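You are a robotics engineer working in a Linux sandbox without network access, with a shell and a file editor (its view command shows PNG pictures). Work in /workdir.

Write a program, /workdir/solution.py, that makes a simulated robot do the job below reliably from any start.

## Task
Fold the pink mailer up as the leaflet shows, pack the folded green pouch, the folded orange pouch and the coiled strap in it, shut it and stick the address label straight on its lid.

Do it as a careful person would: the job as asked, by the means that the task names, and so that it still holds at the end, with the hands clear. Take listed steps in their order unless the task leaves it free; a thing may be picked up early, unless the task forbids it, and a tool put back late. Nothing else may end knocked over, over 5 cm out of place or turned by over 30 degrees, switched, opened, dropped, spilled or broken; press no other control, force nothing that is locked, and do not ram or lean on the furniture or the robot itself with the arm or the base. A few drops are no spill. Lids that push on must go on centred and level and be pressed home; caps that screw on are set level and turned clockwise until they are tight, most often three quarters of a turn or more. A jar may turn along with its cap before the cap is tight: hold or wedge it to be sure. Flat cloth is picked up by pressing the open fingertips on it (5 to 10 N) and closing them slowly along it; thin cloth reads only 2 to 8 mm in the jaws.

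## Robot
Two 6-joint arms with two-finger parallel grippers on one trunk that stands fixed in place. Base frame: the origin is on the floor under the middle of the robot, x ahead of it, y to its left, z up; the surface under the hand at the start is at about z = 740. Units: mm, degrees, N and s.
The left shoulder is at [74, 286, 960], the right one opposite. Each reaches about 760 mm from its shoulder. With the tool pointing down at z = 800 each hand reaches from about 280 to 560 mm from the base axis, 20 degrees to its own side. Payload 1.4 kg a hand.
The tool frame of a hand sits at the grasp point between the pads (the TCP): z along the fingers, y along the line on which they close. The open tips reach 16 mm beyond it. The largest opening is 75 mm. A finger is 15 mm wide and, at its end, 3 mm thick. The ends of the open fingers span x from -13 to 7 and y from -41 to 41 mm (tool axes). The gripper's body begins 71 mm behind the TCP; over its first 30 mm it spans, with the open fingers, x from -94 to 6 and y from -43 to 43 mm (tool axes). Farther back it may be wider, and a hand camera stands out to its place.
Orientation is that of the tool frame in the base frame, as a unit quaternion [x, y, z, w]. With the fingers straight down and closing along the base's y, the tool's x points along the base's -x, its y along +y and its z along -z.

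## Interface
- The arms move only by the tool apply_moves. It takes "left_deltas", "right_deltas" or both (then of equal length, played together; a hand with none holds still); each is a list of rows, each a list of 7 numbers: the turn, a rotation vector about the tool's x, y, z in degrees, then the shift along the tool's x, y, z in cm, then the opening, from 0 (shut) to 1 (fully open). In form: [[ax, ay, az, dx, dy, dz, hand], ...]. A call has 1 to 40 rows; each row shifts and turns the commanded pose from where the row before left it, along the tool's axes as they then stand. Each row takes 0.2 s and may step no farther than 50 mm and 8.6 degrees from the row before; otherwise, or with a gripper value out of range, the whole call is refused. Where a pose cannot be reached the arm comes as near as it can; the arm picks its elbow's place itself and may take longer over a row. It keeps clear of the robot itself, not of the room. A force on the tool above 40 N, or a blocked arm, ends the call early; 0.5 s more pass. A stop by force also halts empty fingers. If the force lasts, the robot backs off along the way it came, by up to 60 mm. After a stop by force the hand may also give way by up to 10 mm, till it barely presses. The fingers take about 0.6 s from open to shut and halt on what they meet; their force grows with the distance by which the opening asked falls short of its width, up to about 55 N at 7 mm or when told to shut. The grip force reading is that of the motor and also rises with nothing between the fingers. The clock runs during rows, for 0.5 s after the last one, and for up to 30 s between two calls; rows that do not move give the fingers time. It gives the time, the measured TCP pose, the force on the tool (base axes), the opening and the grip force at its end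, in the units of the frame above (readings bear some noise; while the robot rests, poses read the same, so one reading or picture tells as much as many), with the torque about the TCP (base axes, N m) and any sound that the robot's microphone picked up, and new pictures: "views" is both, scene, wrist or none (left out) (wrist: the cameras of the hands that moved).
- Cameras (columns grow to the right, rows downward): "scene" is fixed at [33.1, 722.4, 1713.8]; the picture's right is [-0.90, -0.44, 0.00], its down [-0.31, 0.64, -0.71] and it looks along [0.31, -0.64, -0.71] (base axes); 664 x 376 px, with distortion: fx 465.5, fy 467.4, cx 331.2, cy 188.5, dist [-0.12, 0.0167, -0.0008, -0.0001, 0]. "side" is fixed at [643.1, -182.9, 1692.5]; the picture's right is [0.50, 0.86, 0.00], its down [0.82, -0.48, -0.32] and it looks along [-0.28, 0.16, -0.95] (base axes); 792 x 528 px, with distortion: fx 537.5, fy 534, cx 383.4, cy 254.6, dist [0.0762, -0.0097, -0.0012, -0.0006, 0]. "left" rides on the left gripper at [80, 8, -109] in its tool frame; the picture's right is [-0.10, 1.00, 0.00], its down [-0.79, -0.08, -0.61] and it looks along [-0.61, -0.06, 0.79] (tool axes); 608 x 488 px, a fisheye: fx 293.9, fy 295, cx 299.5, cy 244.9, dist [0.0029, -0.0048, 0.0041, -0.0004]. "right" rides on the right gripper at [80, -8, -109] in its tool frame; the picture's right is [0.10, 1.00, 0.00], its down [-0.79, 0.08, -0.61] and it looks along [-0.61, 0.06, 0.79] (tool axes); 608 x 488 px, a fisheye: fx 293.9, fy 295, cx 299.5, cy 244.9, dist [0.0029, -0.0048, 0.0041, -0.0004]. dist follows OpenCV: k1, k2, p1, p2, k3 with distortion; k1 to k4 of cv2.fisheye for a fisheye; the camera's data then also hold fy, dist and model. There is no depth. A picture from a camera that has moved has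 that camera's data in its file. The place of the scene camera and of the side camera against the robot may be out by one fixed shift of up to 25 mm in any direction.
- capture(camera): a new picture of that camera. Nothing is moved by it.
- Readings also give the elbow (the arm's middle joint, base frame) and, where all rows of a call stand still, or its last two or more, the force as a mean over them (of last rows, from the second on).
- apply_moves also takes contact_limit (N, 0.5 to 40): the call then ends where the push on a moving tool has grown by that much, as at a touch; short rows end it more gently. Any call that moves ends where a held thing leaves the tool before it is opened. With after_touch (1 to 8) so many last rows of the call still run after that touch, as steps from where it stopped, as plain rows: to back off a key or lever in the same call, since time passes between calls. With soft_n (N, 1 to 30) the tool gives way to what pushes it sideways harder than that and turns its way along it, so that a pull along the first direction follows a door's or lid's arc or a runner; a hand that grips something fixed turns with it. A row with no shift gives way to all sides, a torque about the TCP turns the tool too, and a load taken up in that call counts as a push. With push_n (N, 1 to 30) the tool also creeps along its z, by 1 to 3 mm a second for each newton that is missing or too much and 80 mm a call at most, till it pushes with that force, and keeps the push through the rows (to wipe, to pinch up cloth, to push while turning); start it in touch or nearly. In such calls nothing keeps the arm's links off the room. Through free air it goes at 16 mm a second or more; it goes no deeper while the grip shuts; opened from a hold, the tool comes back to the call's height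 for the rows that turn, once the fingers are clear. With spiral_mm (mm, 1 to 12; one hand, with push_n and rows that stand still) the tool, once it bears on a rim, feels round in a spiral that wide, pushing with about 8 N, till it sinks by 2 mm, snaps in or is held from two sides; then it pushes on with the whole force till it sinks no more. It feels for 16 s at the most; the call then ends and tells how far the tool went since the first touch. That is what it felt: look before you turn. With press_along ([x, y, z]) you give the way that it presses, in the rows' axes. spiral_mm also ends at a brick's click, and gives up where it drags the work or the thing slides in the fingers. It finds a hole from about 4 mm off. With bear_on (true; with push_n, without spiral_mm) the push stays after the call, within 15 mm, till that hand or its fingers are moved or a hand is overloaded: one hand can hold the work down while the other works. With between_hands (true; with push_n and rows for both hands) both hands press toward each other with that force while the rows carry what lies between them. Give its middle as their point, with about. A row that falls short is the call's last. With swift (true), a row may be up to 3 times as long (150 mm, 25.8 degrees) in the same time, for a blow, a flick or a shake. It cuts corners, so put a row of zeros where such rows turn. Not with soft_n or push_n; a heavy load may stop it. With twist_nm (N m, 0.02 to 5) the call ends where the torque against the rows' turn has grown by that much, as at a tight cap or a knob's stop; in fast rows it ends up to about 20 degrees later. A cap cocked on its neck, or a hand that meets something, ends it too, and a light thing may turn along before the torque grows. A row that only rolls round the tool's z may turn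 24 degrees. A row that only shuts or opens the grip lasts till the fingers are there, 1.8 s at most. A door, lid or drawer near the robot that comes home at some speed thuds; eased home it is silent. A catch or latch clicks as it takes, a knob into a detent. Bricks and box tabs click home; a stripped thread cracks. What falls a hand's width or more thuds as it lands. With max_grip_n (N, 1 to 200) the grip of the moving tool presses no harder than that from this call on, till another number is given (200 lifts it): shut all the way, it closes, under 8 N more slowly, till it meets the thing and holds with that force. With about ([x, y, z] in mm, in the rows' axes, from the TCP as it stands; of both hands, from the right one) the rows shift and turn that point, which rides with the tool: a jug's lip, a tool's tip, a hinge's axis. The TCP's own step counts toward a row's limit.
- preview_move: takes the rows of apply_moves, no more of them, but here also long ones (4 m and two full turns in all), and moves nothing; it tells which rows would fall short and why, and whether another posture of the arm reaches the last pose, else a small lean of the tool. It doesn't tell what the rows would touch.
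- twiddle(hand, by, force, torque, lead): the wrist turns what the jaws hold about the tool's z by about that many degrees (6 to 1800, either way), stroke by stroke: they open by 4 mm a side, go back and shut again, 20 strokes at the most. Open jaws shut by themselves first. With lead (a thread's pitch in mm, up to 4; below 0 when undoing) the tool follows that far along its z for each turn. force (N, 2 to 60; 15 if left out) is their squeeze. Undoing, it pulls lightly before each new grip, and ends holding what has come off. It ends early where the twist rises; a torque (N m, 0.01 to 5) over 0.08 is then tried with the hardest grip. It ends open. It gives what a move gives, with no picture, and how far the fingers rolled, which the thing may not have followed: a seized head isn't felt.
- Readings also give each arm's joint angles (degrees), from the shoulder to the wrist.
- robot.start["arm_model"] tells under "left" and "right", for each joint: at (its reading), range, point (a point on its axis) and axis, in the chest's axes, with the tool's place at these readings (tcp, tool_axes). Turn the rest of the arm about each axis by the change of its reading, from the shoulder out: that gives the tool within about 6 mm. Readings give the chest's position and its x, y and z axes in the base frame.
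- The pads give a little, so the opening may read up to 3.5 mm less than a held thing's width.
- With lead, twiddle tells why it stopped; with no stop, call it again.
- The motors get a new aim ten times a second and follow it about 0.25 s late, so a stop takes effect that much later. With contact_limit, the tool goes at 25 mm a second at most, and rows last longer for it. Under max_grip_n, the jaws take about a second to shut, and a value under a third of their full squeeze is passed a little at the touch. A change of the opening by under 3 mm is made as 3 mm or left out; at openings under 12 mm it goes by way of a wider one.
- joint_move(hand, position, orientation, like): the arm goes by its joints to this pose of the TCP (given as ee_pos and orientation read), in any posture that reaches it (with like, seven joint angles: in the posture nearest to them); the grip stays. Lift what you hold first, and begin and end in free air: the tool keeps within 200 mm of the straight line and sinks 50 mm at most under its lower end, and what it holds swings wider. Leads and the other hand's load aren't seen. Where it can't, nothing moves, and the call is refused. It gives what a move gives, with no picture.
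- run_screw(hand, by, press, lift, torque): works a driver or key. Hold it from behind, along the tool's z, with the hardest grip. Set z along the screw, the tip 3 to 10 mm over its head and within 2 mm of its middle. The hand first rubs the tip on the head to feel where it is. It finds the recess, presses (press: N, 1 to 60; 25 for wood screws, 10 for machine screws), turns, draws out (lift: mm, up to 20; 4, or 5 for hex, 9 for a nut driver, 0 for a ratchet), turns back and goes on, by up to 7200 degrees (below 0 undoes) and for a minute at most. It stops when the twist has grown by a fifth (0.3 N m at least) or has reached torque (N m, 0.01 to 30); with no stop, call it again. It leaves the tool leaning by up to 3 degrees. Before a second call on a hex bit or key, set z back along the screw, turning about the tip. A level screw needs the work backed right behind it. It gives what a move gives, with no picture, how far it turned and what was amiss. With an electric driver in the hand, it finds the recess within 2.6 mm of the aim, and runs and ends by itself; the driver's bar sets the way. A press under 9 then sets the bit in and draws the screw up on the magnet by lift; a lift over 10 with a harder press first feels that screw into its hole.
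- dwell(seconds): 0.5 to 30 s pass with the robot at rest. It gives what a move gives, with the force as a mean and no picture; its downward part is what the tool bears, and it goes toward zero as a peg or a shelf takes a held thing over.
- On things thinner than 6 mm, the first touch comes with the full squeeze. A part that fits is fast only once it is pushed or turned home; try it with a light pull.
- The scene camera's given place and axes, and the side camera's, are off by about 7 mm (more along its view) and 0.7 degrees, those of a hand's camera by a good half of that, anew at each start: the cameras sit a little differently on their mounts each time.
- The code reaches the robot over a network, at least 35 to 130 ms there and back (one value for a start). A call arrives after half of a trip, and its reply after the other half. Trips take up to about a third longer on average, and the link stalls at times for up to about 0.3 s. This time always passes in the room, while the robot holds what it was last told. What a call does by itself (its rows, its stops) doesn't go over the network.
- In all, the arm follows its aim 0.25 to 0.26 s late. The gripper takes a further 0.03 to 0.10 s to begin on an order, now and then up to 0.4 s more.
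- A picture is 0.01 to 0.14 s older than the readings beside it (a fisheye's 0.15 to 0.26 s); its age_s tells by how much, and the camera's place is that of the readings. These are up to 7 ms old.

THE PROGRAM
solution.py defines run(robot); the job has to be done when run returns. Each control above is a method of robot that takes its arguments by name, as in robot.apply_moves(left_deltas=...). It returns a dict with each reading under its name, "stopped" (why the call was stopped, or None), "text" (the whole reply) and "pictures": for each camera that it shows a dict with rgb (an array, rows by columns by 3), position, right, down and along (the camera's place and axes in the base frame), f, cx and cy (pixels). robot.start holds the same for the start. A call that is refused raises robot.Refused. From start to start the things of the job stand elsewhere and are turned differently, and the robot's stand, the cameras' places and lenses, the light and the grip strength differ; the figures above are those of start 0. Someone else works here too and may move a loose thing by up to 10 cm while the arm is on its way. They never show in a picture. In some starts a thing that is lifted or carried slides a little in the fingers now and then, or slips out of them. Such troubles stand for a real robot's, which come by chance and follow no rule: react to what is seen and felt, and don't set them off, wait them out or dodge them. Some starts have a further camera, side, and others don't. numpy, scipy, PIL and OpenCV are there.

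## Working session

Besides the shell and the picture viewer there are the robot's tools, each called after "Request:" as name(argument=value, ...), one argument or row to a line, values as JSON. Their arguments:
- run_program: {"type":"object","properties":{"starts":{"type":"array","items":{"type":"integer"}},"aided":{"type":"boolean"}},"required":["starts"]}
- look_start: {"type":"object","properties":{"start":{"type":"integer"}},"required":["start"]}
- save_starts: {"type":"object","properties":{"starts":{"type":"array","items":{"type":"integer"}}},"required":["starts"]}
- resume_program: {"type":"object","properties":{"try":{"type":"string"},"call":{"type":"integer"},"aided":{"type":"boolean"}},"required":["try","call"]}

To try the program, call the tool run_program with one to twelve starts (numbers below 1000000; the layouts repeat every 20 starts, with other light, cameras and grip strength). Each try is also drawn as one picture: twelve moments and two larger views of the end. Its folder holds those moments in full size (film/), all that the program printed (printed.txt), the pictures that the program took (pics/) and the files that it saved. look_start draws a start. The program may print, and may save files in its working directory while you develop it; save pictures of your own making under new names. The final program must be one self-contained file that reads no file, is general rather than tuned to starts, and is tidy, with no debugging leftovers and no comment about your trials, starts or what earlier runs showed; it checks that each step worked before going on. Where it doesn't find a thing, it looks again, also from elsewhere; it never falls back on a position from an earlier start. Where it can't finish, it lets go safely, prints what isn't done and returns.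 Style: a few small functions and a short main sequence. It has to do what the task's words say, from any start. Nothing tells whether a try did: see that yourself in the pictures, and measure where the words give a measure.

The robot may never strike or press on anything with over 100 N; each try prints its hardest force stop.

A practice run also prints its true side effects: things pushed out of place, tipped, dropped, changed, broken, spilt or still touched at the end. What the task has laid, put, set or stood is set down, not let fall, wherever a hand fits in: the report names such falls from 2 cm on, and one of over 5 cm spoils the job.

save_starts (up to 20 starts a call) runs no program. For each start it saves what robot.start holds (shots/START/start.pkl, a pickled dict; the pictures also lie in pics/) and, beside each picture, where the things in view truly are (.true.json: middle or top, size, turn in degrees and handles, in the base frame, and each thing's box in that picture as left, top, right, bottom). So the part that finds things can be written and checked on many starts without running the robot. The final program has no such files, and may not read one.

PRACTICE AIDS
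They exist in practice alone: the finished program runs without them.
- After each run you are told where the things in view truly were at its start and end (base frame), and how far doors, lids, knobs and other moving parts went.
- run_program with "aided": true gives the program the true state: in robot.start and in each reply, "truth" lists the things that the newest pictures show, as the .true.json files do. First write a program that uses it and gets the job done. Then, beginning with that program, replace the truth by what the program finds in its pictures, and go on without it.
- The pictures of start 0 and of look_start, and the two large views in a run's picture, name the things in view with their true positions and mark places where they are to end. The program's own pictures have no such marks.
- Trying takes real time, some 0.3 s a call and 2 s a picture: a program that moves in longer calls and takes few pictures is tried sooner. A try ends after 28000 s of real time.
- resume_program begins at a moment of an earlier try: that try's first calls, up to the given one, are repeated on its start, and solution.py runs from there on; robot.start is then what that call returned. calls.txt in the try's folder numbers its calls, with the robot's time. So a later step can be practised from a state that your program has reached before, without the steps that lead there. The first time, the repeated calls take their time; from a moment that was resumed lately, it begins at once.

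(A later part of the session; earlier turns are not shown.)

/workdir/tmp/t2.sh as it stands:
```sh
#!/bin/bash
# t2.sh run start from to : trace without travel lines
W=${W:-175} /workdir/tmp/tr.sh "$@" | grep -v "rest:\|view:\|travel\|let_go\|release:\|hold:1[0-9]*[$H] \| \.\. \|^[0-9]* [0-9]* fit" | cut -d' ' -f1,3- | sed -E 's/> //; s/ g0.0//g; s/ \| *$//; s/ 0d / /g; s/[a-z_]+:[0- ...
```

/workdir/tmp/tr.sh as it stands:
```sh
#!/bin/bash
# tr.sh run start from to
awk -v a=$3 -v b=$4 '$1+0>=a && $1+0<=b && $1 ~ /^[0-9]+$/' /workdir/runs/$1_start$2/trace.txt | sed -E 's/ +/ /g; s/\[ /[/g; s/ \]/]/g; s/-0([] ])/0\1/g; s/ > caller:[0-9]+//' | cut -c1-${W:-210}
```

```bash
cd /workdir; cat src/a_base.py
```

```text
"""Fold the pink mailer, pack the pouches and the strap in it, shut it and label it.

Lengths are mm, angles degrees, forces N. The mailer's frame has its origin under the middle
of the base, u along the front wall to the right, v toward the lid and z up. Way points are
written for the right hand (side 1) and mirrored for the left one (side -1).
"""
import contextlib
import itertools
import re
from collections import namedtuple

import cv2
import numpy as np

TABLE = 740.0
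CARD = 2.7
RIGHT, LEFT = 1, -1
FRONT, BACK = -1, 1
X, Y, Z = np.eye(3)
OUT, NEAR = X, -Y
TIP = np.array([0.0, 0.0, 16.0])

Way = namedtuple("Way", "pose gap load")
NO_LOAD = np.zeros(6)


class Trouble(Exception):
    """A step did not go as it should."""


# ---------------------------------------------------------------- geometry

def unit(v):
    return np.asarray(v, float) / np.linalg.norm(v)


def polar(angle):
    return np.array([np.cos(np.radians(angle)), np.sin(np.radians(angle))])


def rot(axis, angle):
    return cv2.Rodrigues(axis * np.radians(angle))[0]


def rotvec(R):
    sine = np.array([R[2, 1] - R[1, 2], R[0, 2] - R[2, 0], R[1, 0] - R[0, 1]]) / 2
    if np.linalg.norm(sine) < 1e-3 and np.trace(R) > 0:
        return np.degrees(sine)
    return np.degrees(cv2.Rodrigues(np.ascontiguousarray(R))[0].ravel())


def pose(R=np.eye(3), p=(0, 0, 0)):
    T = np.eye(4)
    T[:3, :3], T[:3, 3] = R, p
    return T


def inv(T):
    return pose(T[:3, :3].T, -T[:3, :3].T @ T[:3, 3])


def place(T, points):
    return np.asarray(points, float) @ T[:3, :3].T + T[:3, 3]


def hinge(point, axis, angle):
    R = rot(axis, angle)
    return pose(R, point - R @ point)


def nudge(x):
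    """The pose made of a shift x[:3] and a rotation vector x[3:6]."""
    return pose(rot(x[3:6], 1), x[:3])


def blend(A, B, t):
    R = A[:3, :3] @ rot(rotvec(A[:3, :3].T @ B[:3, :3]), t)
    return pose(R, A[:3, 3] * (1 - t) + B[:3, 3] * t)


def apart(A, B):
    """Distance and angle between two poses."""
    return np.linalg.norm(A[:3, 3] - B[:3, 3]), np.linalg.norm(rotvec(A[:3, :3].T @ B[:3, :3]))


def flat(x, y, yaw, z=TABLE):
    return pose(rot(Z, yaw), (x, y, z))


def yaw_of(T):
    return np.degrees(np.arctan2(T[1, 0], T[0, 0]))


def aim(along, camera):
    """Tool axes with the fingers along one direction and the camera's side toward another."""
    z = unit(along)
    x = unit(camera - z * np.dot(camera, z))
    return np.column_stack([x, np.cross(z, x), z])


def lean(inward, forward=0):
    """Finger direction that leans toward -u and toward +v by these angles."""
    return unit([-np.tan(np.radians(inward)), np.tan(np.radians(forward)), -1])


def slant(angle, bearing):
    """Finger direction that leans by an angle, toward -u at bearing 0 and toward +v at 90."""
    c, s = polar(angle)
    return np.array([-s * polar(bearing)[0], s * polar(bearing)[1], -c])


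def rectangle(u0, u1, v0, v1):
    return [(u0, v0), (u1, v0), (u1, v1), (u0, v1)]


def rim(corners, step, z=0.0):
    """Points all round a polygon."""
    corners = np.array(corners, float)
    points = np.vstack([np.linspace(a, b, int(np.linalg.norm(b - a) / step) + 1, endpoint=False)
                        for a, b in zip(corners, np.roll(corners, -1, 0))])
    return np.column_stack([points, np.full(len(points), z)])


def regress(errors, x, prior, sigma, tolerance):
    """One Gauss-Newton step that discounts errors beyond the tolerance."""
    now = errors(x)
    J = np.column_stack([(errors(x + step) - now) / 0.01 for step in np.eye(len(x)) * 0.01])
    change = np.zeros(len(x))
    for widen in (4, 2, 1, 1, 1):
        weighted = J.T / (1 + ((now + J @ change) / (tolerance * widen)) ** 2) ** 2
        change = -np.linalg.solve(weighted @ J + np.diag(sigma ** -2.0), weighted @ now + (x - prior) / sigma ** 2)
    return x + change, now + J @ change


# ---------------------------------------------------------------- the mailer

def mirrored(half):
    return half + [(-u, v) for u, v in half[::-1]]


def mailer_panels():
    """Each panel of the flat blank: its parent, a point on its crease, the crease's axis, its corners."""
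    ear = [(92.4, 59.5), (140, 59.5), (144, 63.5), (144, 99.5), (120, 113), (92.4, 115)]
    wing = [(85, 121), (97.5, 123.5), (109, 131), (120, 142.5), (135.7, 165), (135.7, 202), (85, 220)]
    panels = {
        "base": (None, (0, 0), X, rectangle(-95.7, 95.7, -56.6, 56.6)),
        "front": ("base", (0, -56.6), -X, mirrored([(3, -107), (7, -109.5), (10, -116.6), (93.5, -116.6), (93.5, -56.6)])),
        "back": ("base", (0, 56.6), X, rectangle(-93.5, 93.5, 56.6, 117.3)),
        "lid": ("back", (0, 117.3), X, rectangle(-85, 85, 117.3, 227.1)),
        "tuck": ("lid", (0, 227.1), X, mirrored([(80, 227.1), (80, 260), (78, 269), (74, 275.5), (68, 279.5), (60, 281)])),
    }
    for s in (RIGHT, LEFT):
        for name, parent, crease, corners in (
                ("outer", "base", 95.7, rectangle(95.7, 156.8, -57.6, 57.6)),
                ("top", ("outer", s), 156.8, rectangle(156.8, 163.6, -53, 53)),
                ("inner", ("top", s), 163.6, [(163.6, -53), (222, -50.3), (222, 50.3), (163.6, 53)]),
                ("front ear", "front", 92.4, [(u, -v) for u, v in ear]),
                ("back ear", "back", 92.4, ear),
                ("wing", "lid", 85, wing)):
            panels[name, s] = (parent, (s * crease, 0), -s * Y, [(s * u, v) for u, v in corners])
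    return panels


PANELS = mailer_panels()
RIMS = {name: rim(panel[3], 8, CARD / 2) for name, panel in PANELS.items()}
CREASES = list(PANELS)[1:]
FLAT = dict.fromkeys(CREASES, 0.0)
SPANS = {"front": (0, 98), "back": (0, 98), "lid": (-25, 92), "tuck": (0, 125), **{(name, s): span for s in (RIGHT, LEFT) for name, span in (
    ("outer", (0, 92)), ("top", (0, 95)), ("inner", (0, 110)), ("front ear", (-50, 92)), ("back ear", (-50, 92)), ("wing", (0, 110)))}}
WALL = {FRONT: "front", BACK: "back"}
WALL_FOOT = np.array([56.6, CARD / 2])
LID_HINGE = np.array([56.6, 62.1])
LID_LENGTH = 109.8


def panel_frames(angles):
    frames = {"base": np.eye(4)}
    for name in CREASES:
        parent, (u, v), axis, _ = PANELS[name]
        frames[name] = frames[parent]
        if angles[name]:
            frames[name] = frames[parent] @ hinge(np.array([u, v, CARD / 2]), axis, angles[name])
    return frames


def panel_rims(angles):
    frames = panel_frames(angles)
    return [place(frames[name], RIMS[name]) for name in PANELS]


# ---------------------------------------------------------------- the arms

JOINTS = [0, 1, 3, 4, 5, 6]
LEAST_ELBOW = 15.0
GIVE = 57.3 / np.array([72, 72, 68, 10.3, 10.5, 10])
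LINK_MASS = np.array([1.3, 1.0, 0.4, 0.35, 0.7])
# An arm's errors: joint offsets, tool pose, base pose, sag of five joints under their own weight.
ERROR_MEAN = np.r_[np.zeros(18), 0.05, 0, 0.6, 0.5, 0]
ERROR_SIGMA = np.array([2.0] * 6 + [3] * 3 + [0.5] * 3 + [3] * 3 + [1] * 3 + [0.1, 0.1, 0.5, 0.5, 0.5])


def read_pose(reading, name):
    q = unit(reading[name + "_orientation"])
    K = np.cross(np.eye(3), q[:3])
    return pose(np.eye(3) + 2 * q[3] * K + 2 * K @ K, reading[name + "_ee_pos"])


def camera_pose(picture):
    u, _, v = np.linalg.svd(np.column_stack([picture["right"], picture["down"], picture["along"]]))
    return pose(u @ v, picture["position"])


def block(*choices):
    return list(itertools.product(*choices))


def hand_parts(gap):
    """Convex parts of a hand in its tool frame; the camera comes last."""
    parts = []
    for s in (1, -1):
        ends = [block((-7, 7), (s * gap / 2, s * (gap / 2 + 3)), (16,)),
                block((-33, 7), (s * gap / 2, s * (gap / 2 + 7)), (-9,)),
                block((-94, 7), (s * gap / 2, s * (gap / 2 + 28)), (-50, -70))]
        parts += [ends[0] + ends[1], ends[1] + ends[2]]
    return parts + [block((-94, 7), (-50, 50), (-62, -105)), block((-80, -8), (-40, 40), (-105, -200)),
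                    block((0, 105), (-25, 25), (-100, -135))]


class Arm:
    """One arm's kinematics, its errors as far as they are known, and what it was last told."""

    def __init__(self, start, side):
        self.side, self.name = side, "right" if side == RIGHT else "left"
        model = start["arm_model"][self.name]
        chest = pose(np.array(start["chest axes"]).T, start["chest position"])
        self.zero, self.limits = np.array(model["at"])[JOINTS], np.array(model["range"])[JOINTS]
        self.limits[2, 0] = LEAST_ELBOW
        self.points = place(chest, np.array(model["point"])[JOINTS])
        self.axes = np.array([unit(chest[:3, :3] @ model["axis"][j]) for j in JOINTS])
        self.tool = self.command = read_pose(start, self.name)
        self.mount = self.camera = inv(self.tool) @ camera_pose(start["pictures"][self.name])
        self.errors = ERROR_MEAN
        self.joints, self.astray = self.zero, False
        self.gap = min(75.0, start[self.name + "_finger_gap"])
        self.goal = Way(self.true_pose(), self.gap, NO_LOAD)

    def forward(self, q):
        """The tool's pose, and a point on each joint's axis with its direction."""
        T, points, axes = np.eye(4), [], []
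        for point, axis, angle in zip(self.points, self.axes, q - self.zero):
            points.append(place(T, point))
            axes.append(T[:3, :3] @ axis)
            T = T @ hinge(point, axis, angle)
        return T @ self.tool, np.array(points), np.array(axes)

    def inverse(self, T, q=None):
        """Joint angles for a pose, and how far they stay from their limits (below 0: out of reach)."""
        if q is None:
            wrist = place(T, (-44, 0, -166)) - self.points[0]
            q = np.array([self.side * np.degrees(np.arctan2(wrist[1], wrist[0])), 30, 90, 50, 90, 0])
            q[5] = self.side * rotvec(self.forward(q)[0][:3, :3].T @ T[:3, :3])[2]
        weight = np.array([1, 1, 1, 3, 3, 3.0])
        for _ in range(25):
            now, points, axes = self.forward(q)
            error = np.r_[T[:3, 3] - now[:3, 3], rotvec(T[:3, :3] @ now[:3, :3].T)] * weight
            if np.abs(error).max() < 0.05:
                break
            J = np.vstack([np.radians(np.cross(axes, now[:3, 3] - points)).T, axes.T]) * weight[:, None]
            step = np.linalg.solve(J.T @ J + 0.05 * np.eye(6), J.T @ error)
            if q[2] < LEAST_ELBOW - 7 and step[2] < 0:
                J[:, 2] = 0
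                step = np.linalg.solve(J.T @ J + 0.05 * np.eye(6), J.T @ error)
            q = q + step * min(1, 20 / np.abs(step).max())
            q[2] = max(q[2], LEAST_ELBOW - 8)
        margin = np.minimum(q - self.limits[:, 0], self.limits[:, 1] - q).min()
        return q, margin if np.abs(error).max() < 1 else -99

    def weight_torques(self, q):
        T, points, axes = self.forward(q)
        centres = np.vstack([(points[1:4] + points[2:5]) / 2, points[5], place(T, (-40, 0, -100))])
        levers = np.array([LINK_MASS[j:] @ (centres[j:] - points[j + 1]) for j in range(5)]) / 1000
        return np.r_[0, (axes[1:] * np.cross(levers, -9.81 * Z)).sum(1)]

    @staticmethod
    def base_error(errors):
        centre = pose(p=(350, 0, TABLE))
        return centre @ nudge(errors[12:18]) @ inv(centre)

    def true_pose(self, q=None, errors=None, torques=None):
        """Where the tool really is when the joints read q."""
        q = self.joints if q is None else q
        errors = self.errors if errors is None else errors
        torques = self.weight_torques(q) if torques is None else torques
        bent = q + errors[:6] + np.r_[0, errors[18:]] * torques
        return self.base_error(errors) @ self.forward(bent)[0] @ nudge(errors[6:12])

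    def joints_for(self, way, q):
        """The joint angles to ask for, so that the soft arm is at the way point and bears its load."""
        bent = self.inverse(inv(self.base_error(self.errors)) @ way.pose @ inv(nudge(self.errors[6:12])), q)[0]
        q = bent - self.errors[:6]
        q = q - np.r_[0, self.errors[18:]] * self.weight_torques(q)
        if way.load.any():
            _, points, axes = self.forward(bent)
            levers = np.cross(axes, way.pose[:3, 3] - points)
            give = GIVE * (levers @ way.load[:3] / 1000 + axes @ way.load[3:])
            shift, turn = np.linalg.norm(np.radians(give) @ levers), np.linalg.norm(give @ axes)
            q = q + give / max(1, np.abs(give).max() / 12.8, shift / 120, turn / 26)
        return q

    def nearest(self, q):
        """The pose of these joint angles; beyond their limits, the most like it with the fingertips in place."""
        want, (low, high) = self.forward(q)[0], (self.limits + (1.5, -1.5)).T
        free, q = (low < q) & (q < high), np.clip(q, low, high)
        for _ in range(0 if free.all() else 5):
            now, points, axes = self.forward(q)
            error = np.r_[place(want, TIP) - place(now, TIP), 0.3 * rotvec(want[:3, :3] @ now[:3, :3].T)]
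            J = np.vstack([np.radians(np.cross(axes, place(now, TIP) - points)).T, 0.3 * axes.T]) * free
            q = np.clip(q + np.linalg.solve(J.T @ J + 0.02 * np.eye(6), J.T @ error), low, high)
        return self.forward(q)[0]

    def reaches(self, way, margin=8, elbow=33):
        """Whether the hand can take this way point, clear of the trunk and with the elbow bent."""
        x, _, z = place(way.pose, np.vstack(hand_parts(way.gap))).T
        q, room = self.inverse(way.pose)
        return (x > np.where(z < 855, 168, 125)).all() and room > margin and q[2] > elbow

    def solids(self, gap):
        """Convex parts of the hand, the wrist and the forearm, where they are now."""
        T = self.true_pose()
        _, points, _ = self.forward(self.joints)
        cube = np.array(block((-1, 1), (-1, 1), (-1, 1)))
        links = [np.vstack([a + 42 * cube, b + 42 * cube])
                 for a, b in ((points[2], points[3]), (points[3], place(T, (-44, 0, -175))))]
        return links + [place(T, part) for part in hand_parts(gap)]
```

```bash
cd /workdir; cat tmp/m.py; ls runs/095_start45/pics | tail -20; sed -n 578,592p runs/095_start45/calls.txt | cut -c1-260
```

```text
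# m.py run start call... : montage of saved views
import sys,glob,cv2; sys.path.insert(0,'/workdir/tmp'); from mont import mont
ims=[]
a=sys.argv[1:]
for x in a[2:]:
    S=a[1]
    if ':' in x: S,x=x.split(':')
    c,_,t=x.partition('_')
    f=sorted(glob.glob(f'/workdir/runs/{a[0]}_start{S}/v{int(c):03d}_{t}*.jpg'))[0]; ims.append(cv2.imread(f))
cv2.imwrite('/workdir/tmp/o.png',mont(ims,min(3,len(ims)) if len(ims)!=4 else 2,520))
594_right.json
594_right.png
608_left.json
608_left.png
623_right.json
623_right.png
628_left.json
628_left.png
648_right.json
648_right.png
667_right.json
667_right.png
669_right.json
669_right.png
673_right.json
673_right.png
675_scene.json
675_scene.png
676_side.json
676_side.png
578 952.7 s apply_moves
579 954.3 s apply_moves
580 957.6 s apply_moves
581 960.1 s apply_moves
582 960.9 s apply_moves
583 962.1 s apply_moves
584 962.9 s apply_moves
585 963.7 s apply_moves
586 964.5 s apply_moves
587 965.4 s apply_moves
588 965.4 s capture
589 967.2 s apply_moves
590 970.2 s apply_moves
591 971.2 s apply_moves
592 974.6 s apply_moves
```

```bash
cd /workdir; cat src/d_place.py
```

```text
# ---------------------------------------------------------------- making room

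Item = namedtuple("Item", "half_size u floor")
ITEMS = {"green pouch": Item((48, 23), -23, CARD), "orange pouch": Item((48, 23), -23, CARD + 18),
         "strap": Item((20, 20), 50, CARD)}
# Room that the card and the low hands take up in the mailer's frame, as (u0, u1, v0, v1).
FLAT_ROOM = [(-270, 270, -70, 105), (-155, 155, 105, 225), (-92, 250, 225, 298)]
FOLDING_ROOM = [(-328, 328, -185, 0), (-305, 305, 0, 50), (-295, 295, 50, 215)]
ITEM_ROOM = [(-262, 262, -140, 305)]
FEEDER = (-60, 60, -16, 102)
BLANK = np.vstack([points[::2] for points in RIMS.values()])


def outside(room, frame, points):
    """How far each point lies outside the room's rectangles; below 0 inside."""
    u, v, _ = place(inv(frame), points).T
    return np.min([np.max([u0 - u, u - u1, v0 - v, v - v1], 0) for u0, u1, v0, v1 in room], 0)


class Table:
    """A map of the table top: its near edge, what stands on it, and the spots that are free."""
    STEP, RADIUS, CENTRE = 6, 720, flat(420, -60, 0)

    def __init__(self, views, box, things):
        ticks = np.arange(-self.RADIUS, self.RADIUS + 0.1, self.STEP)
        cells = place(self.CENTRE, np.dstack([*np.meshgrid(ticks, ticks), np.zeros((len(ticks),) * 2)]))
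        maps = np.array([view.plan(view.evidence(wood), self.CENTRE, self.RADIUS, self.STEP) for view in views])
        bare = np.uint8(maps.max(0) > 0.5)
        covered = [place(box, points) for points in RIMS.values()]
        covered += [place(things[name], rim(rectangle(-a, a, -b, b), 50)) for name, ((a, b), *_) in ITEMS.items()]
        for points in covered:
            corners = [np.int32((points - cells[0, 0])[:, :2] / self.STEP + 0.5)]
            cv2.polylines(cv2.fillPoly(bare, corners, 1), corners, True, 1, 5)
        xs, front = cells[0, :, 0], place(box, BLANK)[:, 0].min()
        rise = np.convolve(maps[:, np.abs(cells[:, 0, 1] + 50) < 300].mean((0, 1)), [1, 1, 0, -1, -1], "same")
        self.edge = xs[np.argmax(rise * (np.abs(xs - front + 15) < 80))]
        solid = np.uint8((maps.min(0) < -0.5) & (bare == 0) & (xs > box[0, 3] + 100))
        solid = cv2.morphologyEx(solid, cv2.MORPH_OPEN, np.ones((5, 5)))
        self.feeder = place(things["label"], rim(rectangle(*FEEDER), 10))
        self.obstacles = np.vstack([cells[solid > cv2.erode(solid, np.ones((5, 5)))], self.feeder])
        free = cv2.erode(cv2.morphologyEx(bare, cv2.MORPH_CLOSE, np.ones((5, 5))), np.ones((19, 19)))
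        self.spots = cells[(free > 0) & (xs > self.edge + 60)][::7]

    def intrusion(self, room, frame):
        return max(0, -outside(room, frame, self.obstacles).min())


def choose_stations(job):
    """Where to raise the back wall, while the blank is long, and where to do the rest."""
    def best(room, margin, xs, wanted, y):
        return min((25 * job.table.intrusion(room, flat(x, y, -90)) + 30 * max(0, job.table.edge + margin - x) + abs(x - wanted), x, y)
                   for x in xs)

    pairs = [(best(FLAT_ROOM, 68, range(255, 406, 10), 335, y), best(FOLDING_ROOM, 95, range(385, 426, 10), 400, y))
             for y in range(-180, 61, 10)]
    job.stations = [flat(x, y, -90) for _, x, y in min(pairs, key=lambda p: p[0][0] + p[1][0] + np.interp(p[0][2], (-180, -120, 0, 60), (430, 72, 0, 36)))]


def slide_path(job):
    """Poses that take the flat blank to its station, with a detour where the straight way is blocked."""
    start, end = job.box, job.stations[0]
    routes = [[start, end]] + [[start, pose(start[:3, :3], via), pose(end[:3, :3], via), end]
                               for via in block(np.arange(260, 441, 45), np.arange(-200, 101, 50), [TABLE])]
    room = [(-225, 225, -60, 60), (-146, 146, -118, 205), (-85, 85, 205, 283)]

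    def poses(route):
        return [blend(a, b, t) for a, b in zip(route, route[1:])
                for t in np.linspace(0, 1, int(np.divide(apart(a, b), (25, 7)).max()) + 2)[1:]]

    def cost(path):
        return len(path) + sum(max(job.table.intrusion(room, T) - 3, 0) + max(job.table.edge + 70 - T[0, 3], 0) for T in path)

    return [start] + min(map(poses, routes), key=cost)


def hold_way(job, s, spot, box, out, z, force=(0, 0, 0)):
    """Shut fingertips at a notch of the blank's rim, leaning as far as the arm needs to get there."""
    point = place(box, (*spot, z)) + out
    radial = (point - job.arms[s].points[0]) * (1, 1, 0)
    along = lean(12) @ flat(0, 0, -90)[:3, :3].T * (1, s, 1) + unit(radial) * np.interp(np.linalg.norm(radial), (420, 580, 660), (0, 0.5, 0.9))
    R = aim(along, np.array([-0.2, -s, 0]))
    T = pose(R, point - R @ TIP)
    return Way(T, 0, wrench(T, np.array(force, float)))


def slide_blank(job):
    """Set a fingertip in each of two opposite notches and slide the blank along its path as far as they can."""
    path = slide_path(job)

    def stretch(spots):
        for k, box in enumerate(path):
            tips = {s: place(box, (*spot, 0)) for s, spot in spots.items()}
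            near_feeder = min(np.linalg.norm(job.table.feeder - tip, axis=1).min() for tip in tips.values()) < 40
            if near_feeder or tips[LEFT][1] - tips[RIGHT][1] < 125 or not all(
                    job.arms[s].reaches(hold_way(job, s, spots[s], box, 0, 0)) for s in spots):
                return k
        return len(path)

    notches = (((104, 120), (-104, 120)), ((0, -111), (86, 226)), ((0, -111), (-86, 226)))
    spots = max(({RIGHT: a, LEFT: b} for pair in notches for a, b in (pair, pair[::-1])), key=stretch)
    path = path[:stretch(spots)]
    if len(path) < 2:
        raise Trouble("no hold on the blank is within reach")

    def both(*steps):
        def way(s, box, out, z, press=0, squeeze=0, before=None):
            inward = box[:3, :3] @ unit([*np.subtract(spots[-s], spots[s]), 0])
            drift = np.zeros(3) if before is None else place(box, (*spots[s], 0)) - place(before, (*spots[s], 0))
            force = squeeze * inward - press * Z + (0.5 * press + 1) * drift / (np.linalg.norm(drift) + 2)
            return hold_way(job, s, spots[s], box, -out * inward, z, force)
        return {s: [way(s, *step) for step in steps] for s in spots}

    for s, (way,) in both((path[0], 14, 90)).items():
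        job.travel(s, way)
    job.move(both((path[0], 14, 15)))
    job.move(both((path[0], 14, 0), (path[0], 14, 0, 9), (path[0], 0, 0, 7, 4.5),
                  *[(box, 0, 0, 7, 3, before) for before, box in zip(path, path[1:])]), 50, 15)
    job.box = path[-1]
    job.catch_up(spots, X + Y, 7)
    job.move(both((job.box, 0, 0, 7, 3), (job.box, 4, 0, 2), (job.box, 12, 6), (job.box, 14, 90)), 80)
    job.rest(LEFT)
    job.look(RIGHT)


def at_station(job, slack):
    distance, angle = apart(job.box, job.stations[0])
    dx, dy = job.box[:2, 3] - job.stations[0][:2, 3]
    return max(distance / 18, angle / 5, -dx / 10, dy / 11) < slack


# ---------------------------------------------------------------- the things to pack

Grip = namedtuple("Grip", "lean offset tilt opening")


def item_way(job, frame, grip, z, gap):
    """The hand over an item whose u points toward the camera; z counts from where it grips."""
    R = rot(X, grip.tilt)
    height = 4 + 7 * abs(polar(grip.lean)[1]) + gap / 2 * abs(polar(grip.tilt)[1])
    return job.way(RIGHT, (grip.offset + 4 - grip.lean / 4.5, 0, height + z), R @ lean(grip.lean), R @ OUT, gap, frame=frame)


def choose_grip(job, name, packable):
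    """The easiest grip within reach, as a frame on the item and how the hand sits in it; None if there is none."""
    round_item = name == "strap"
    options = block(range(0, 360, 20 if round_item else 180), (0,) if round_item else (0, 12, -12, 24, -24),
                    (14, 22, 6) if packable else (14, 22, 4, 32, 40, 47, -6, -16, -26), (0,) if round_item else (10, 22) if packable else (10, 22, 30),
                    (0,) if packable else (0, 6, -6), (75, 62))
    others = [([(-a, a, -b, b)], job.things[other]) for other, ((a, b), *_) in ITEMS.items() if other != name]
    toward = job.arms[RIGHT].points[0] - job.things[name][:3, 3]

    def cost(option):
        heading, skew, leaning, offset, tilt, opening = option
        facing = unit(toward[:2]) @ polar(yaw_of(job.things[name]) + heading + 30)
        return abs(skew) / 12 + abs(leaning - 14) / 12 + offset / 15 + abs(tilt) / 5 + (75 - opening) / 10 - facing / 2

    for elbow, (heading, skew, *grip) in block((33,) if packable else (33, 0), sorted(options, key=cost)):
        frame, grip = job.things[name] @ flat(0, 0, heading + skew, 0), Grip(*grip)
        tips = place(frame, block(grip.offset + np.array([-18, 8]), np.array([-1, 1]) * (grip.opening / 2 + 3), [0]))
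        if (all(outside(room, other, tips).min() > 3 for room, other in others)
                and all(job.arms[RIGHT].reaches(item_way(job, frame, grip, z, grip.opening), 5, elbow) for z in (0, 70))):
            return frame, grip
    return None


def pick(job, name, packable):
    """Look at an item from close above, grip it, and return its frame and the grip."""
    for _ in range(4):
        choice = choose_grip(job, name, packable)
        if choice is None:
            raise Trouble(f"no grip on the {name} is within reach")
        frame, grip = choice
        job.travel(RIGHT, item_way(job, frame, grip, 75, grip.opening), max_grip_n=200)
        score, seen = find_exactly(name, [job.view(RIGHT)], job.things[name], 130)
        if score < 0.4:
            job.go(RIGHT, raised(job.arms[RIGHT].goal, 80))
            locate(job, name)
            continue
        before, job.things[name] = job.things[name], seen
        turn = 0 if name == "strap" else (yaw_of(inv(before) @ seen) + 90) % 180 - 90
        frame = pose(rot(Z, turn) @ frame[:3, :3], seen[:3, 3])
        if apart(before, seen)[0] < 25 and abs(turn) < 12 and job.arms[RIGHT].reaches(item_way(job, frame, grip, 0, 75), 2, 0):
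            job.go(RIGHT, *[item_way(job, frame, grip, z, grip.opening) for z in (40, 20)])
            job.go(RIGHT, item_way(job, frame, grip, 0, grip.opening), speed=60)
            width = 2 * ITEMS[name].half_size[1]
            job.go(RIGHT, *[item_way(job, frame, grip, 0, width)._replace(gap=0)] * 6, max_grip_n=20)
            if holds(job, name):
                return frame, grip
            job.go(RIGHT, *[item_way(job, frame, grip, z, grip.opening) for z in (0, 0, 0, 75)], max_grip_n=200)
    raise Trouble(f"could not grip the {name}")


def holds(job, name):
    return -14 < job.gap(RIGHT) - 2 * ITEMS[name].half_size[1] < 8


def carried(job, name, frame, grip, z):
    return item_way(job, frame, grip, z, 2 * ITEMS[name].half_size[1])._replace(gap=0)


def item_clearance(job, points):
    """How far points are from all that the mailer and the hands will sweep."""
    if "tray" in job.done:
        return outside([(-120, 190, -90, 120)], job.box, points)
    return np.min([outside(ITEM_ROOM, frame, points) for frame in (*slide_path(job)[::2], *job.stations)], 0)


def well_placed(job, name):
    a, b = ITEMS[name].half_size
    corners = place(job.things[name], block((-a, a), (-b, b), [0]))
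    return item_clearance(job, corners).min() > 0 and choose_grip(job, name, True) is not None


def swivel(job, name):
    """Push one end of a far pouch away, so that its other end swings round within reach."""
    thing = job.things[name]
    away = unit((thing[:3, 3] - job.arms[RIGHT].points[0]) * (1, 1, 0))
    signs, R = np.sign(away @ thing[:3, :2]), aim(1.3 * away - Z, np.cross(away, Z))

    def at(angle, z):
        point = place(thing, (*signs * ((-25, 0) + 63 * polar(angle) + 25 * polar(angle - 90)), z))
        return Way(pose(R, point - R @ TIP), 0, NO_LOAD)

    job.travel(RIGHT, at(-18, 70))
    job.go(RIGHT, *[at(angle, 8) for angle in (-18, 0, 16, 32, 50)], at(25, 10), at(10, 80), speed=60)
    job.things[name] = thing @ hinge(-25 * signs[0] * X, Z, 48 * signs.prod())


def set_aside(job, name):
    """Carry an item low over the table to a free spot from which it can be packed."""
    if name != "strap" and choose_grip(job, name, False) is None:
        swivel(job, name)
    frame, grip = pick(job, name, False)
    shoulder, spots = job.arms[RIGHT].points[0], job.table.spots
    reach = np.linalg.norm((spots - shoulder)[:, :2], axis=1)
    room = np.min([np.linalg.norm(spots - job.things[other][:3, 3], axis=1) for other in ITEMS if other != name], 0)
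    costs = 10 * np.maximum(58 - item_clearance(job, spots), 0) + np.linalg.norm(spots - frame[:3, 3], axis=1) / 4 + np.maximum(reach - 460, 0)
    usable = (room > 105) & (reach < 590) & (spots[:, 1] < job.box[1, 3])
    targets = (flat(*spot[:2], np.degrees(np.arctan2(*(shoulder - spot)[1::-1])) + turn)
               for spot in spots[usable][np.argsort(costs[usable])] for turn in (30, 60))
    target = next((T for T in targets if all(job.arms[RIGHT].reaches(item_way(job, T, g, z, 75), 10)
                                             for g in (grip, Grip(22, 10, 0, 75)) for z in (0, 70))), frame)
    job.go(RIGHT, carried(job, name, frame, grip, 42), speed=80)
    if holds(job, name):
        job.travel(RIGHT, carried(job, name, target, grip, 42))
        job.things[name] = target
    if holds(job, name):
        job.go(RIGHT, carried(job, name, target, grip, 1), speed=60)
    low = job.arms[RIGHT].goal._replace(gap=grip.opening)
    job.go(RIGHT, low, low, low, raised(low, 80), max_grip_n=200)
    score, seen = find_exactly(name, [job.view(RIGHT)], job.things[name], 130)
    job.things[name] = seen
    if score < 0.4:
        job.go(RIGHT, raised(low, 160))
        locate(job, name)


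def make_room(job):
    """Move the items out of the way and slide the blank to where both hands can work on it."""
    choose_stations(job)
    for name in sorted(ITEMS, key=lambda name: job.things[name][1, 3]):
        until(job, f"set the {name} aside", lambda: well_placed(job, name), set_aside, name)
    job.go(RIGHT, raised(job.arms[RIGHT].goal, max(0, 140 - job.tip(RIGHT)[2])))
    job.look(RIGHT)
    slack = iter((1, 1, 1, 1, 1.3, 1.6, 2))
    until(job, "slide the blank", lambda: at_station(job, next(slack)), slide_blank, tries=6)
    calibrate(job)
    job.views = []
    job.rest(RIGHT)


def pack_item(job, name):
    """Set an item down in the tray, with the jaws across it and the hand clear of the lid."""
    if choose_grip(job, name, True) is None:
        set_aside(job, name)
    frame, grip = pick(job, name, True)
    item, tilted = ITEMS[name], grip._replace(tilt=16)

    def over(z, u=item.u):
        v = np.interp(item.floor + z, (3, 23, 50, 85), (11, 8, -3, -8))
        return carried(job, name, job.box @ flat(u, v, 0, item.floor), tilted, z)

    top = 88 - item.floor
    job.go(RIGHT, carried(job, name, frame, grip, 26), speed=80)
    if holds(job, name):
        job.travel(RIGHT, over(top, 185))
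    if holds(job, name):
        job.go(RIGHT, over(top))
    if holds(job, name):
        job.go(RIGHT, over(50 - item.floor), over(20), speed=80)
        job.go(RIGHT, over(0), speed=40)
        job.go(RIGHT, *[over(z)._replace(gap=job.gap(RIGHT) + 9) for z in (0, 0, 0, 0, 20, 50 - item.floor)], speed=60)
    else:
        job.go(RIGHT, raised(job.arms[RIGHT].goal, max(0, 100 - job.tip(RIGHT)[2])))
    job.travel(RIGHT, over(top + 10, item.u + 10)._replace(gap=66), max_grip_n=200)
    score, seen = find_exactly(name, [job.view(RIGHT)], job.box @ flat(item.u, 0, 0, item.floor), 90)
    inside = score > 0.25 and outside([(-70, 70, -36, 36)], job.box, seen[None, :3, 3])[0] < 0
    job.look(RIGHT)
    if inside:
        job.things[name] = seen
        job.done.add(name)
    else:
        locate(job, name)
```

```bash
cd /workdir; W=220 bash tmp/t2.sh 095 48 89 110; cat src/devtail.py
```

```text
 108 SET_ASIDE strap
 112 pick:1164 | r [283 35 26] e[-1 0 2] F[-1 1 0] g74.6
 113 pick:1165 | r [283 35 6] e[-1 0 2] F[1 0 1] g74.6
 119 pick:1167 | r [284 35 5] e[0 0 0] F[0 0 0]
 121 pick:1170 | r [285 34 78] e[1 -1 -1] F[1 0 -2] g75.0
100 TROUBLE no grip on the strap is within reach
import functools, glob, os, pickle, sys, time, traceback, types

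np.set_printoptions(precision=1, suppress=True, linewidth=250)
LOG, TRACE = open("log.txt", "w", buffering=1), open("trace.txt", "w", buffering=1)
D = types.SimpleNamespace(calls=0, truth={}, fresh={}, depth=0, job=None, stage=0, last={}, shown={})
FINE = True
Arm.astray, Job.spans = False, dict(SPANS)
TRUE_NAMES = {"green pouch": "folded green pouch", "orange pouch": "folded orange pouch", "strap": "coiled strap", "label": "address label", "mailer": "pink mailer"}


def log(*a):
    line = f"{D.calls:3d} {D.job.reading['time_s']:5.0f} " + " " * D.depth + " ".join(map(str, a))
    print(line, file=LOG); print(line, file=TRACE)


def tname(n):
    n = n.replace('pink mailer ', ''); s = 1 if n.startswith('right ') else -1 if n.startswith('left ') else 0
    if s:
        n = n.split(' ', 1)[1]
        return ({'outer wall': 'outer', 'wall top': 'top', 'inner wall': 'inner', 'lid wing': 'wing'}.get(n, n), s)
    return {'front wall': 'front', 'back wall': 'back', 'tuck flap': 'tuck'}.get(n, n)


def short(k):
    if isinstance(k, tuple):
        return "RL"[k[1] < 0] + {'outer': 'out', 'inner': 'inn', 'front ear': 'fe', 'back ear': 'be'}.get(k[0], k[0])
    return k


def true_angles(T):
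    return {tname(n): t['now'] for n, t in T.items() if 'now' in t and tname(n) in FLAT}


def true_frame(name):
    t = D.truth.get(TRUE_NAMES[name])
    return t and flat(*t['centre'][:2], t['yaw'])


def xyy(T):
    return f"({T[0,3]:.0f},{T[1,3]:.0f},{yaw_of(T):.0f})"


def state():
    job, A, fresh = D.job, true_angles(D.truth), true_angles(D.fresh)
    M = true_frame("mailer")
    text = xyy(job.box) + (" err" + xyy(inv(M) @ job.box) if M is not None else "")
    for k in CREASES:
        e, t = job.angles[k], fresh.get(k)
        now = (round(e / 3), None if t is None else round(t / 3))
        if (abs(e) > 1 or t and abs(t) > 1) and (D.shown.get(k) != now) and not (k in job.fixed and (t is None or abs(t - e) < 5)):
            text += f" {short(k)}={e:.0f}" + ("" if t is None or abs(t - e) < 3 else f"[{t:.0f}]")
        D.shown[k] = now
    return text


def wrap(owner, name):
    def deco(f):
        old = owner[name] if isinstance(owner, dict) else getattr(owner, name)
        new = functools.wraps(old)(lambda *a, **k: f(old, *a, **k))
        owner.__setitem__(name, new) if isinstance(owner, dict) else setattr(owner, name, new)
    return deco


def caller():
    names = [f"{f.name}:{f.lineno}" for f in traceback.extract_stack() if f.name not in ("caller", "<lambda>", "_", "call", "play", "move", "go", "push", "step_log")]
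    return ">".join(names[-2:]) if names[-1].split(":")[0] in ("travel", "wait", "hold", "release", "curl", "uncurl", "grab", "ungrab", "follow") else names[-1]


@wrap(Job, "call")
def _(old, job, control, **k):
    D.calls += 1
    try:
        r = old(job, control, **k)
    except Trouble:
        D.calls -= 1
        raise
    D.fresh = {t['name']: t for t in r.get('truth') or []}
    D.truth.update(D.fresh)
    extra = [l[:230] for l in r['text'].split('\n') if l and not l.startswith(('time_s', 'left_', 'right_', 'chest', 'left joints allow', 'right joints allow', 'stops so far'))]
    if extra and control == "apply_moves":
        log("..", caller(), extra)
    if control == "apply_moves" and job.box is not None:
        text = f"{D.calls:3d} {r['time_s']:5.0f}      > {caller()}"
        for s, arm in job.arms.items():
            if arm.name + "_deltas" in k:
                T, G = inv(job.box) @ arm.true_pose(), inv(job.box) @ arm.goal.pose
                text += (f" | {arm.name[0]} {place(T, TIP).round()} e{(place(T, TIP) - place(G, TIP)).round()} {apart(T, G)[1]:.0f}d"
                         f" F{(job.box[:3, :3].T @ r[arm.name + '_ft_force']).round()} g{r[arm.name + '_finger_gap']}")
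        now = {short(k): round(a, 1) if short(k)[1:] in ("top", "inn", "out") and FINE and ("roll" in caller() or "exper" in caller() or "seat" in caller() or "raise_" in caller()) else round(a) for k, a in true_angles(D.fresh).items()}
        m = D.fresh.get("pink mailer")
        if m:
            now["box"] = (round(m['centre'][0]), round(m['centre'][1]), round(m['yaw']), round(m['tilt']))
        text += " | " + " ".join(f"{k}={v}" for k, v in now.items() if D.last.get(k, 0) != v)
        D.last.update(now)
        print(text.replace(". ", " ").replace(".]", "]").replace("  ", " "), file=TRACE)
    return r


def keep(view, tag):
    job = D.job
    picture = {k: v for k, v in view.picture.items() if k != "rgb"}
    cv2.imwrite(f"v{D.calls:03d}_{tag}.jpg", view.picture["rgb"][..., ::-1], [cv2.IMWRITE_JPEG_QUALITY, 95, cv2.IMWRITE_JPEG_SAMPLING_FACTOR, cv2.IMWRITE_JPEG_SAMPLING_FACTOR_444])
    pickle.dump(dict(picture=picture, camera=view.camera, clear=np.packbits(view.clear), box=job.box, angles=job.angles, fixed=job.fixed,
                     truth=D.truth, things=job.things, where=caller()), open(f"v{D.calls:03d}_{tag}.pkl", "wb"))


@wrap(Job, "view")
def _(old, job, s):
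    view = old(job, s)
    keep(view, job.arms[s].name)
    return view


@wrap(Job, "look")
def _(old, job, *a, **k):
    old(job, *a, **k)
    log("look", state())


@wrap(Job, "let_go")
def _(old, job):
    for name, view in zip(("scene", "side"), job.fixed_views()):
        keep(view, name)
    old(job)


@wrap(globals(), "fit_outline")
def _(old, *a):
    out = old(*a)
    (log if out[4] < 0.7 or out[3] < 61 else lambda *a: print(*a, file=TRACE))("fit", out[3], round(out[4], 2), xyy(out[1]))
    return out


@wrap(globals(), "solve_errors")
def _(old, job, sightings):
    out = old(job, sightings)
    log("solve", out[-11:], state(), *[(arm.camera @ inv(arm.mount))[:3, 3] for arm in job.arms.values()])
    return out


@wrap(globals(), "find")
def _(old, name, views, plane, radius, step, *a):
    score, T = old(name, views, plane, radius, step, *a)
    M = true_frame(name)
    D.found = f"{name} {score:.2f} {xyy(T)}" + ("" if M is None else " err" + xyy(inv(M) @ T))
    if radius > 10:
        (log if name in ("mailer", "label") or radius > 200 or score < 0.45 else lambda *a: print(*a, file=TRACE))("find", D.found)
    else:
        print("fine", D.found, file=TRACE)
    return score, T


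@wrap(globals(), "choose_stations")
def _(old, job):
    old(job)
    log("stations", *map(xyy, job.stations))


@wrap(globals(), "pick")
def _(old, *a):
    frame, grip = old(*a)
    log("picked", D.found, xyy(frame), tuple(grip), D.job.gap(RIGHT))
    return frame, grip


def save():
    robot, D.job.robot = D.job.robot, None
    D.job.reading = {k: v for k, v in D.job.reading.items() if k != "pictures"}
    pickle.dump((D.job, D.stage, D.truth), open(f"state{D.calls:03d}.pkl", "wb"))
    D.job.robot = robot


def step_log(old, job, *a, **k):
    if D.depth == 0:
        save()
    log(old.__name__.upper(), *[x for x in a if isinstance(x, (int, str))])
    D.depth += 1
    try:
        return old(job, *a, **k)
    except Trouble as trouble:
        log("TROUBLE", trouble)
        raise
    finally:
        D.depth -= 1


for _name in DEV_STEPS if "DEV_STEPS" in globals() else """calibrate set_aside slide_blank curl_side lift_back bend_back shove lift_front bend_front fold_ears prop_side roll_side seat_side
        pack_item fold_wing drag crease_tuck bend_tuck close_wings lower_lid push_mailer stick_label""".split():
    if _name in globals():
        wrap(globals(), _name)(step_log)


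def staged(k, stage):
    @functools.wraps(stage)
    def go(job):
        D.stage = k
        save()
        if stage.__name__ == STOP:
            raise Trouble("dev stop")
        stage(job)
    return go


_module = sys.modules["sol"] = types.ModuleType("sol")
_module.__dict__.update(globals())
for _class in (Job, Arm, View, Table, Way):
    _class.__module__ = "sol"
STAGES = tuple(staged(k, stage) for k, stage in enumerate(STAGES))
_run, _Job = run, Job


def run(robot):
    global Job, STAGES
    start = int(re.search(r"start(\d+)", os.getcwd()).group(1))
    if "arm_model" in robot.start and robot.start["time_s"] < 0.05:
        pickle.dump(robot.start, open("start.pkl", "wb"))
        D.job = _Job(robot)
        D.truth.update({t['name']: t for t in robot.start.get('truth') or []})
    else:
        for name in sorted(glob.glob(f"/workdir/runs/*_start{start}/log.txt"))[::-1] if not RESUME else ():
            calls = [int(w[0]) for w in map(str.split, open(name)) if len(w) > 2 and w[0].isdigit() and w[1].isdigit() and abs(int(w[1]) - robot.start["time_s"]) < 2]
            files = [name[:-7] + f"state{c:03d}.pkl" for c in set(calls)]
            files = [f for f in files if os.path.exists(f) and np.allclose(pickle.load(open(f, "rb"))[0].reading["right_ee_pos"], robot.start["right_ee_pos"], atol=0.6)]
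            if files:
                break
        if RESUME:
            name = f"/workdir/runs/{RESUME[0]:03d}_start{start}/log.txt"
            files = [f for f in sorted(glob.glob(name[:-7] + "state*.pkl")) if int(f[-7:-4]) <= RESUME[1]][-1:]
        D.calls = RESUME[1] if RESUME else int(files[0][-7:-4])
        D.job, D.stage, D.truth = pickle.load(open(files[0], "rb"))
        first = pickle.load(open(name[:-7] + "start.pkl", "rb"))
        pickle.dump(first, open("start.pkl", "wb"))
        robot.start["pictures"] = first["pictures"]
        D.job.robot, STAGES = robot, STAGES[D.stage:]
        if RESUME:
            job = D.job
            job.reading = robot.start
            job.call("dwell", seconds=0.5)
            for s, arm in job.arms.items():
                job.take_bearings(arm)
                arm.gap = min(75, job.gap(s))
                arm.goal = Way(arm.true_pose(), arm.gap, NO_LOAD)
        if "experiment" in globals():
            STAGES = (experiment,)
    Job = lambda robot: D.job
    t0 = time.process_time()
    try:
        _run(robot)
    except SystemExit:
        pass
    except Exception:
        log(traceback.format_exc())
        print("CRASH", traceback.format_exc()[-300:])
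    save()
    log("END cpu", round(time.process_time() - t0), state() if D.job.box is not None else "")
```

```bash
cd /workdir; cat tmp/t2.sh; awk '$1>=72 && $1<=112' runs/095_start48/trace.txt | cut -c1-200; grep -n "^fine\|^find" runs/095_start48/trace.txt | tail -12; ls runs/095_start48/v09* runs/095_start48/v10*
```

```text
#!/bin/bash
# t2.sh run start from to : trace without travel lines
W=${W:-175} /workdir/tmp/tr.sh "$@" | grep -v "rest:\|view:\|travel\|let_go\|release:\|hold:1[0-9]*[$H] \| \.\. \|^[0-9]* [0-9]* fit" | cut -d' ' -f1,3- | sed -E 's/> //; s/ g0.0//g; s/ \| *$//; s/ 0d / /g; s/[a-z_]+:[0-9]+>//'
 72  83   > set_aside:1224 | r [374 41 47] e[ 0 -2 -1] 0d F[-1 0 -2] g45.5 | 
 73  86   > set_aside:1226>travel:754 | r [467 180 48] e[-2 -2 -0] 0d F[ 0 -2 1] g45.5 | 
 74  87   > set_aside:1229 | r [468 182  8] e[-2 0 1] 0d F[-0 -0 1] g45.5 | 
 75  89   > set_aside:1231 | r [468 181 84] e[-1 -1 -3] 1d F[ 0 -0 -1] g74.6 | 
 76  90   > view:787>wait:780 | r [468 180 84] e[-1 -1 -3] 1d F[-0 -0 -1] g74.6 | 
 77    90 SET_ASIDE green pouch
 78  94   > pick:1154>travel:754 | r [315 183 81] e[-0 -0 -0] 0d F[-0 2 -0] g74.6 | 
 79  94   > view:787>wait:780 | r [315 183 81] e[ 0 -0 -0] 0d F[-0 2 -0] g74.6 | 
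 81  96   > pick:1164 | r [314 188 27] e[-0 1 2] 0d F[-1 1 -0] g74.6 | 
 82  97   > pick:1165 | r [314 187  8] e[-0 0 3] 0d F[0 1 0] g74.6 | 
 83  100   > pick:1167 | r [314 186  7] e[-0 -0 1] 0d F[ 0 -1 0] g45.5 | 
 83   100  picked green pouch 0.67 (356,-288,-81) err(-5,9,176) (356,-288,99) (14, 10, 0, 75) 45.5
 84  101   > set_aside:1224 | r [316 183 46] e[ 1 -3 -2] 0d F[-1 2 -2] g45.5 | 
 85  104   > set_aside:1226>travel:754 | r [413 279 48] e[ 1 -2 0] 0d F[ 0 -1 0] g45.5 | 
 86  106   > set_aside:1229 | r [413 280  9] e[ 1 -0 2] 0d F[-1 -0 1] g45.5 | 
 87  108   > set_aside:1231 | r [412 281 83] e[-0 0 -4] 0d F[-1 -1 -1] g74.6 | 
 88  108   > view:787>wait:780 | r [412 281 83] e[-0 -0 -4] 0d F[-0 0 -1] g74.6 | 
 89   108 SET_ASIDE strap
 90  110   > pick:1154>travel:754 | r [281 34 79] e[ 1 1 -0] 0d F[-1 -0 -2] g74.6 | 
 91  111   > view:787>wait:780 | r [281 34 79] e[ 1 1 -0] 0d F[-0 1 0] g74.6 | 
 93  112   > pick:1164 | r [283 35 26] e[-1 -0 2] 0d F[-1 1 -0] g74.6 | 
 94  113   > pick:1165 | r [283 35  6] e[-1 0 2] 0d F[ 1 -0 1] g74.6 | 
 95  119   > pick:1167 | r [284 35  5] e[ 0 -0 0] 0d F[ 0 0 -0] g0.0 | 
 96  121   > pick:1170 | r [285 34 78] e[ 1 -1 -1] 0d F[ 1 -0 -2] g75.0 | 
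 97  123   > pick:1154>travel:754 | r [282 32 79] e[ 1 -1 -1] 1d F[-1 1 0] g75.0 | 
 98  123   > view:787>wait:780 | r [282 32 79] e[ 2 -1 -1] 0d F[-0 1 -1] g75.0 | 
 99  124   > view:787>wait:780 | r [282 32 79] e[ 2 -1 -1] 0d F[-1 0 0] g75.0 | 
100   124  TROUBLE no grip on the strap is within reach
104  130   > let_go:839 | l [-319 -56 259] e[ 0 0 -2] 0d F[ 3 -3 -3] g75.0 | 
105  130   > let_go:841 | l [-319 -55 260] e[ 0 1 -1] 1d F[ 0 -1 0] g75.0 | 
106  134   > rest:810>travel:754 | l [-169 -51 140] e[-2 1 0] 0d F[-1 0 2] g0.0 | 
108  136   > let_go:839 | r [281 35 128] e[ 1 -2 -1] 0d F[ 1 -1 -0] g75.0 | 
109  137   > let_go:841 | r [281 36 128] e[ 1 -1 -1] 0d F[ 0 -0 -0] g75.0 | 
110  140   > rest:810>travel:754 | r [169 53 140] e[ 2 1 -0] 1d F[-0 0 0] g0.0 | 
111  141   > view:787>wait:780 | r [169 53 140] e[ 2 1 -0] 1d F[-1 1 -0] g0.0 | 
112   141 look (268,79,-107) err(3,-1,-1)
112   141 SET_ASIDE strap
112   141  TROUBLE no grip on the strap is within reach
71:find orange pouch 0.70 (215,-298,161) err(9,6,4)
72:fine orange pouch 0.78 (216,-300,154) err(8,7,-3)
82:find orange pouch 0.71 (320,-412,-138) err(14,-2,3)
83:fine orange pouch 0.76 (320,-411,-142) err(13,-3,-1)
87:find green pouch 0.70 (357,-287,-84) err(-4,8,173)
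88:fine green pouch 0.67 (356,-288,-81) err(-5,9,176)
98:find green pouch 0.72 (426,-396,-159) err(12,4,2)
99:fine green pouch 0.67 (428,-395,-163) err(10,4,-2)
103:find strap 0.87 (222,-202,0) err(-3,-9,46)
104:fine strap 0.71 (223,-200,0) err(-4,-7,46)
112:find strap 0.82 (175,-278,0) err(-4,-7,49)
113:fine strap 0.77 (174,-278,0) err(-5,-7,49)
runs/095_start48/v092_right.jpg
runs/095_start48/v092_right.pkl
runs/095_start48/v100_right.jpg
runs/095_start48/v100_right.pkl
runs/095_start48/v102_scene.jpg
runs/095_start48/v102_scene.pkl
runs/095_start48/v102_side.jpg
runs/095_start48/v102_side.pkl
```

```bash
cd /workdir; python tmp/m.py 095 48 92 100 102_scene 102_side; cat tmp/q.py
```

```text
exec(open('/workdir/tmp/env.py').read())
job,st,T=state(91,29,90); print({k:xyy(v) for k,v in job.things.items()},xyy(job.box),job.table.edge)
for n in ('coiled strap','folded green pouch'): print(T[n]['centre'],T[n]['size'])
job,st,T=state(91,29,109); print({k:xyy(v) for k,v in job.things.items()}, T['coiled strap']['centre'])
arm=job.arms[RIGHT]; print(arm.limits)
for h in range(0,360,20):
    out=[]
    for ln in (-32,-24,-16,47):
        for tl in (-6,0,6):
            fr=job.things['strap']@flat(0,0,h,0); r=[]
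            for z in (0,70):
                w=item_way(job,fr,Grip(ln,0,tl,62),z,62); x,_,zz=place(w.pose,np.vstack(hand_parts(62))).T; q,room=arm.inverse(w.pose)
                r.append(((x-np.where(zz<855,168,125)).min(),room))
            r=np.min(r,0)
            if r[0]>-6 and r[1]>0: out.append(f"{ln}/{tl}:{r[0]:.0f},{r[1]:.0f}")
    print(round(yaw_of(fr)),*out)
```

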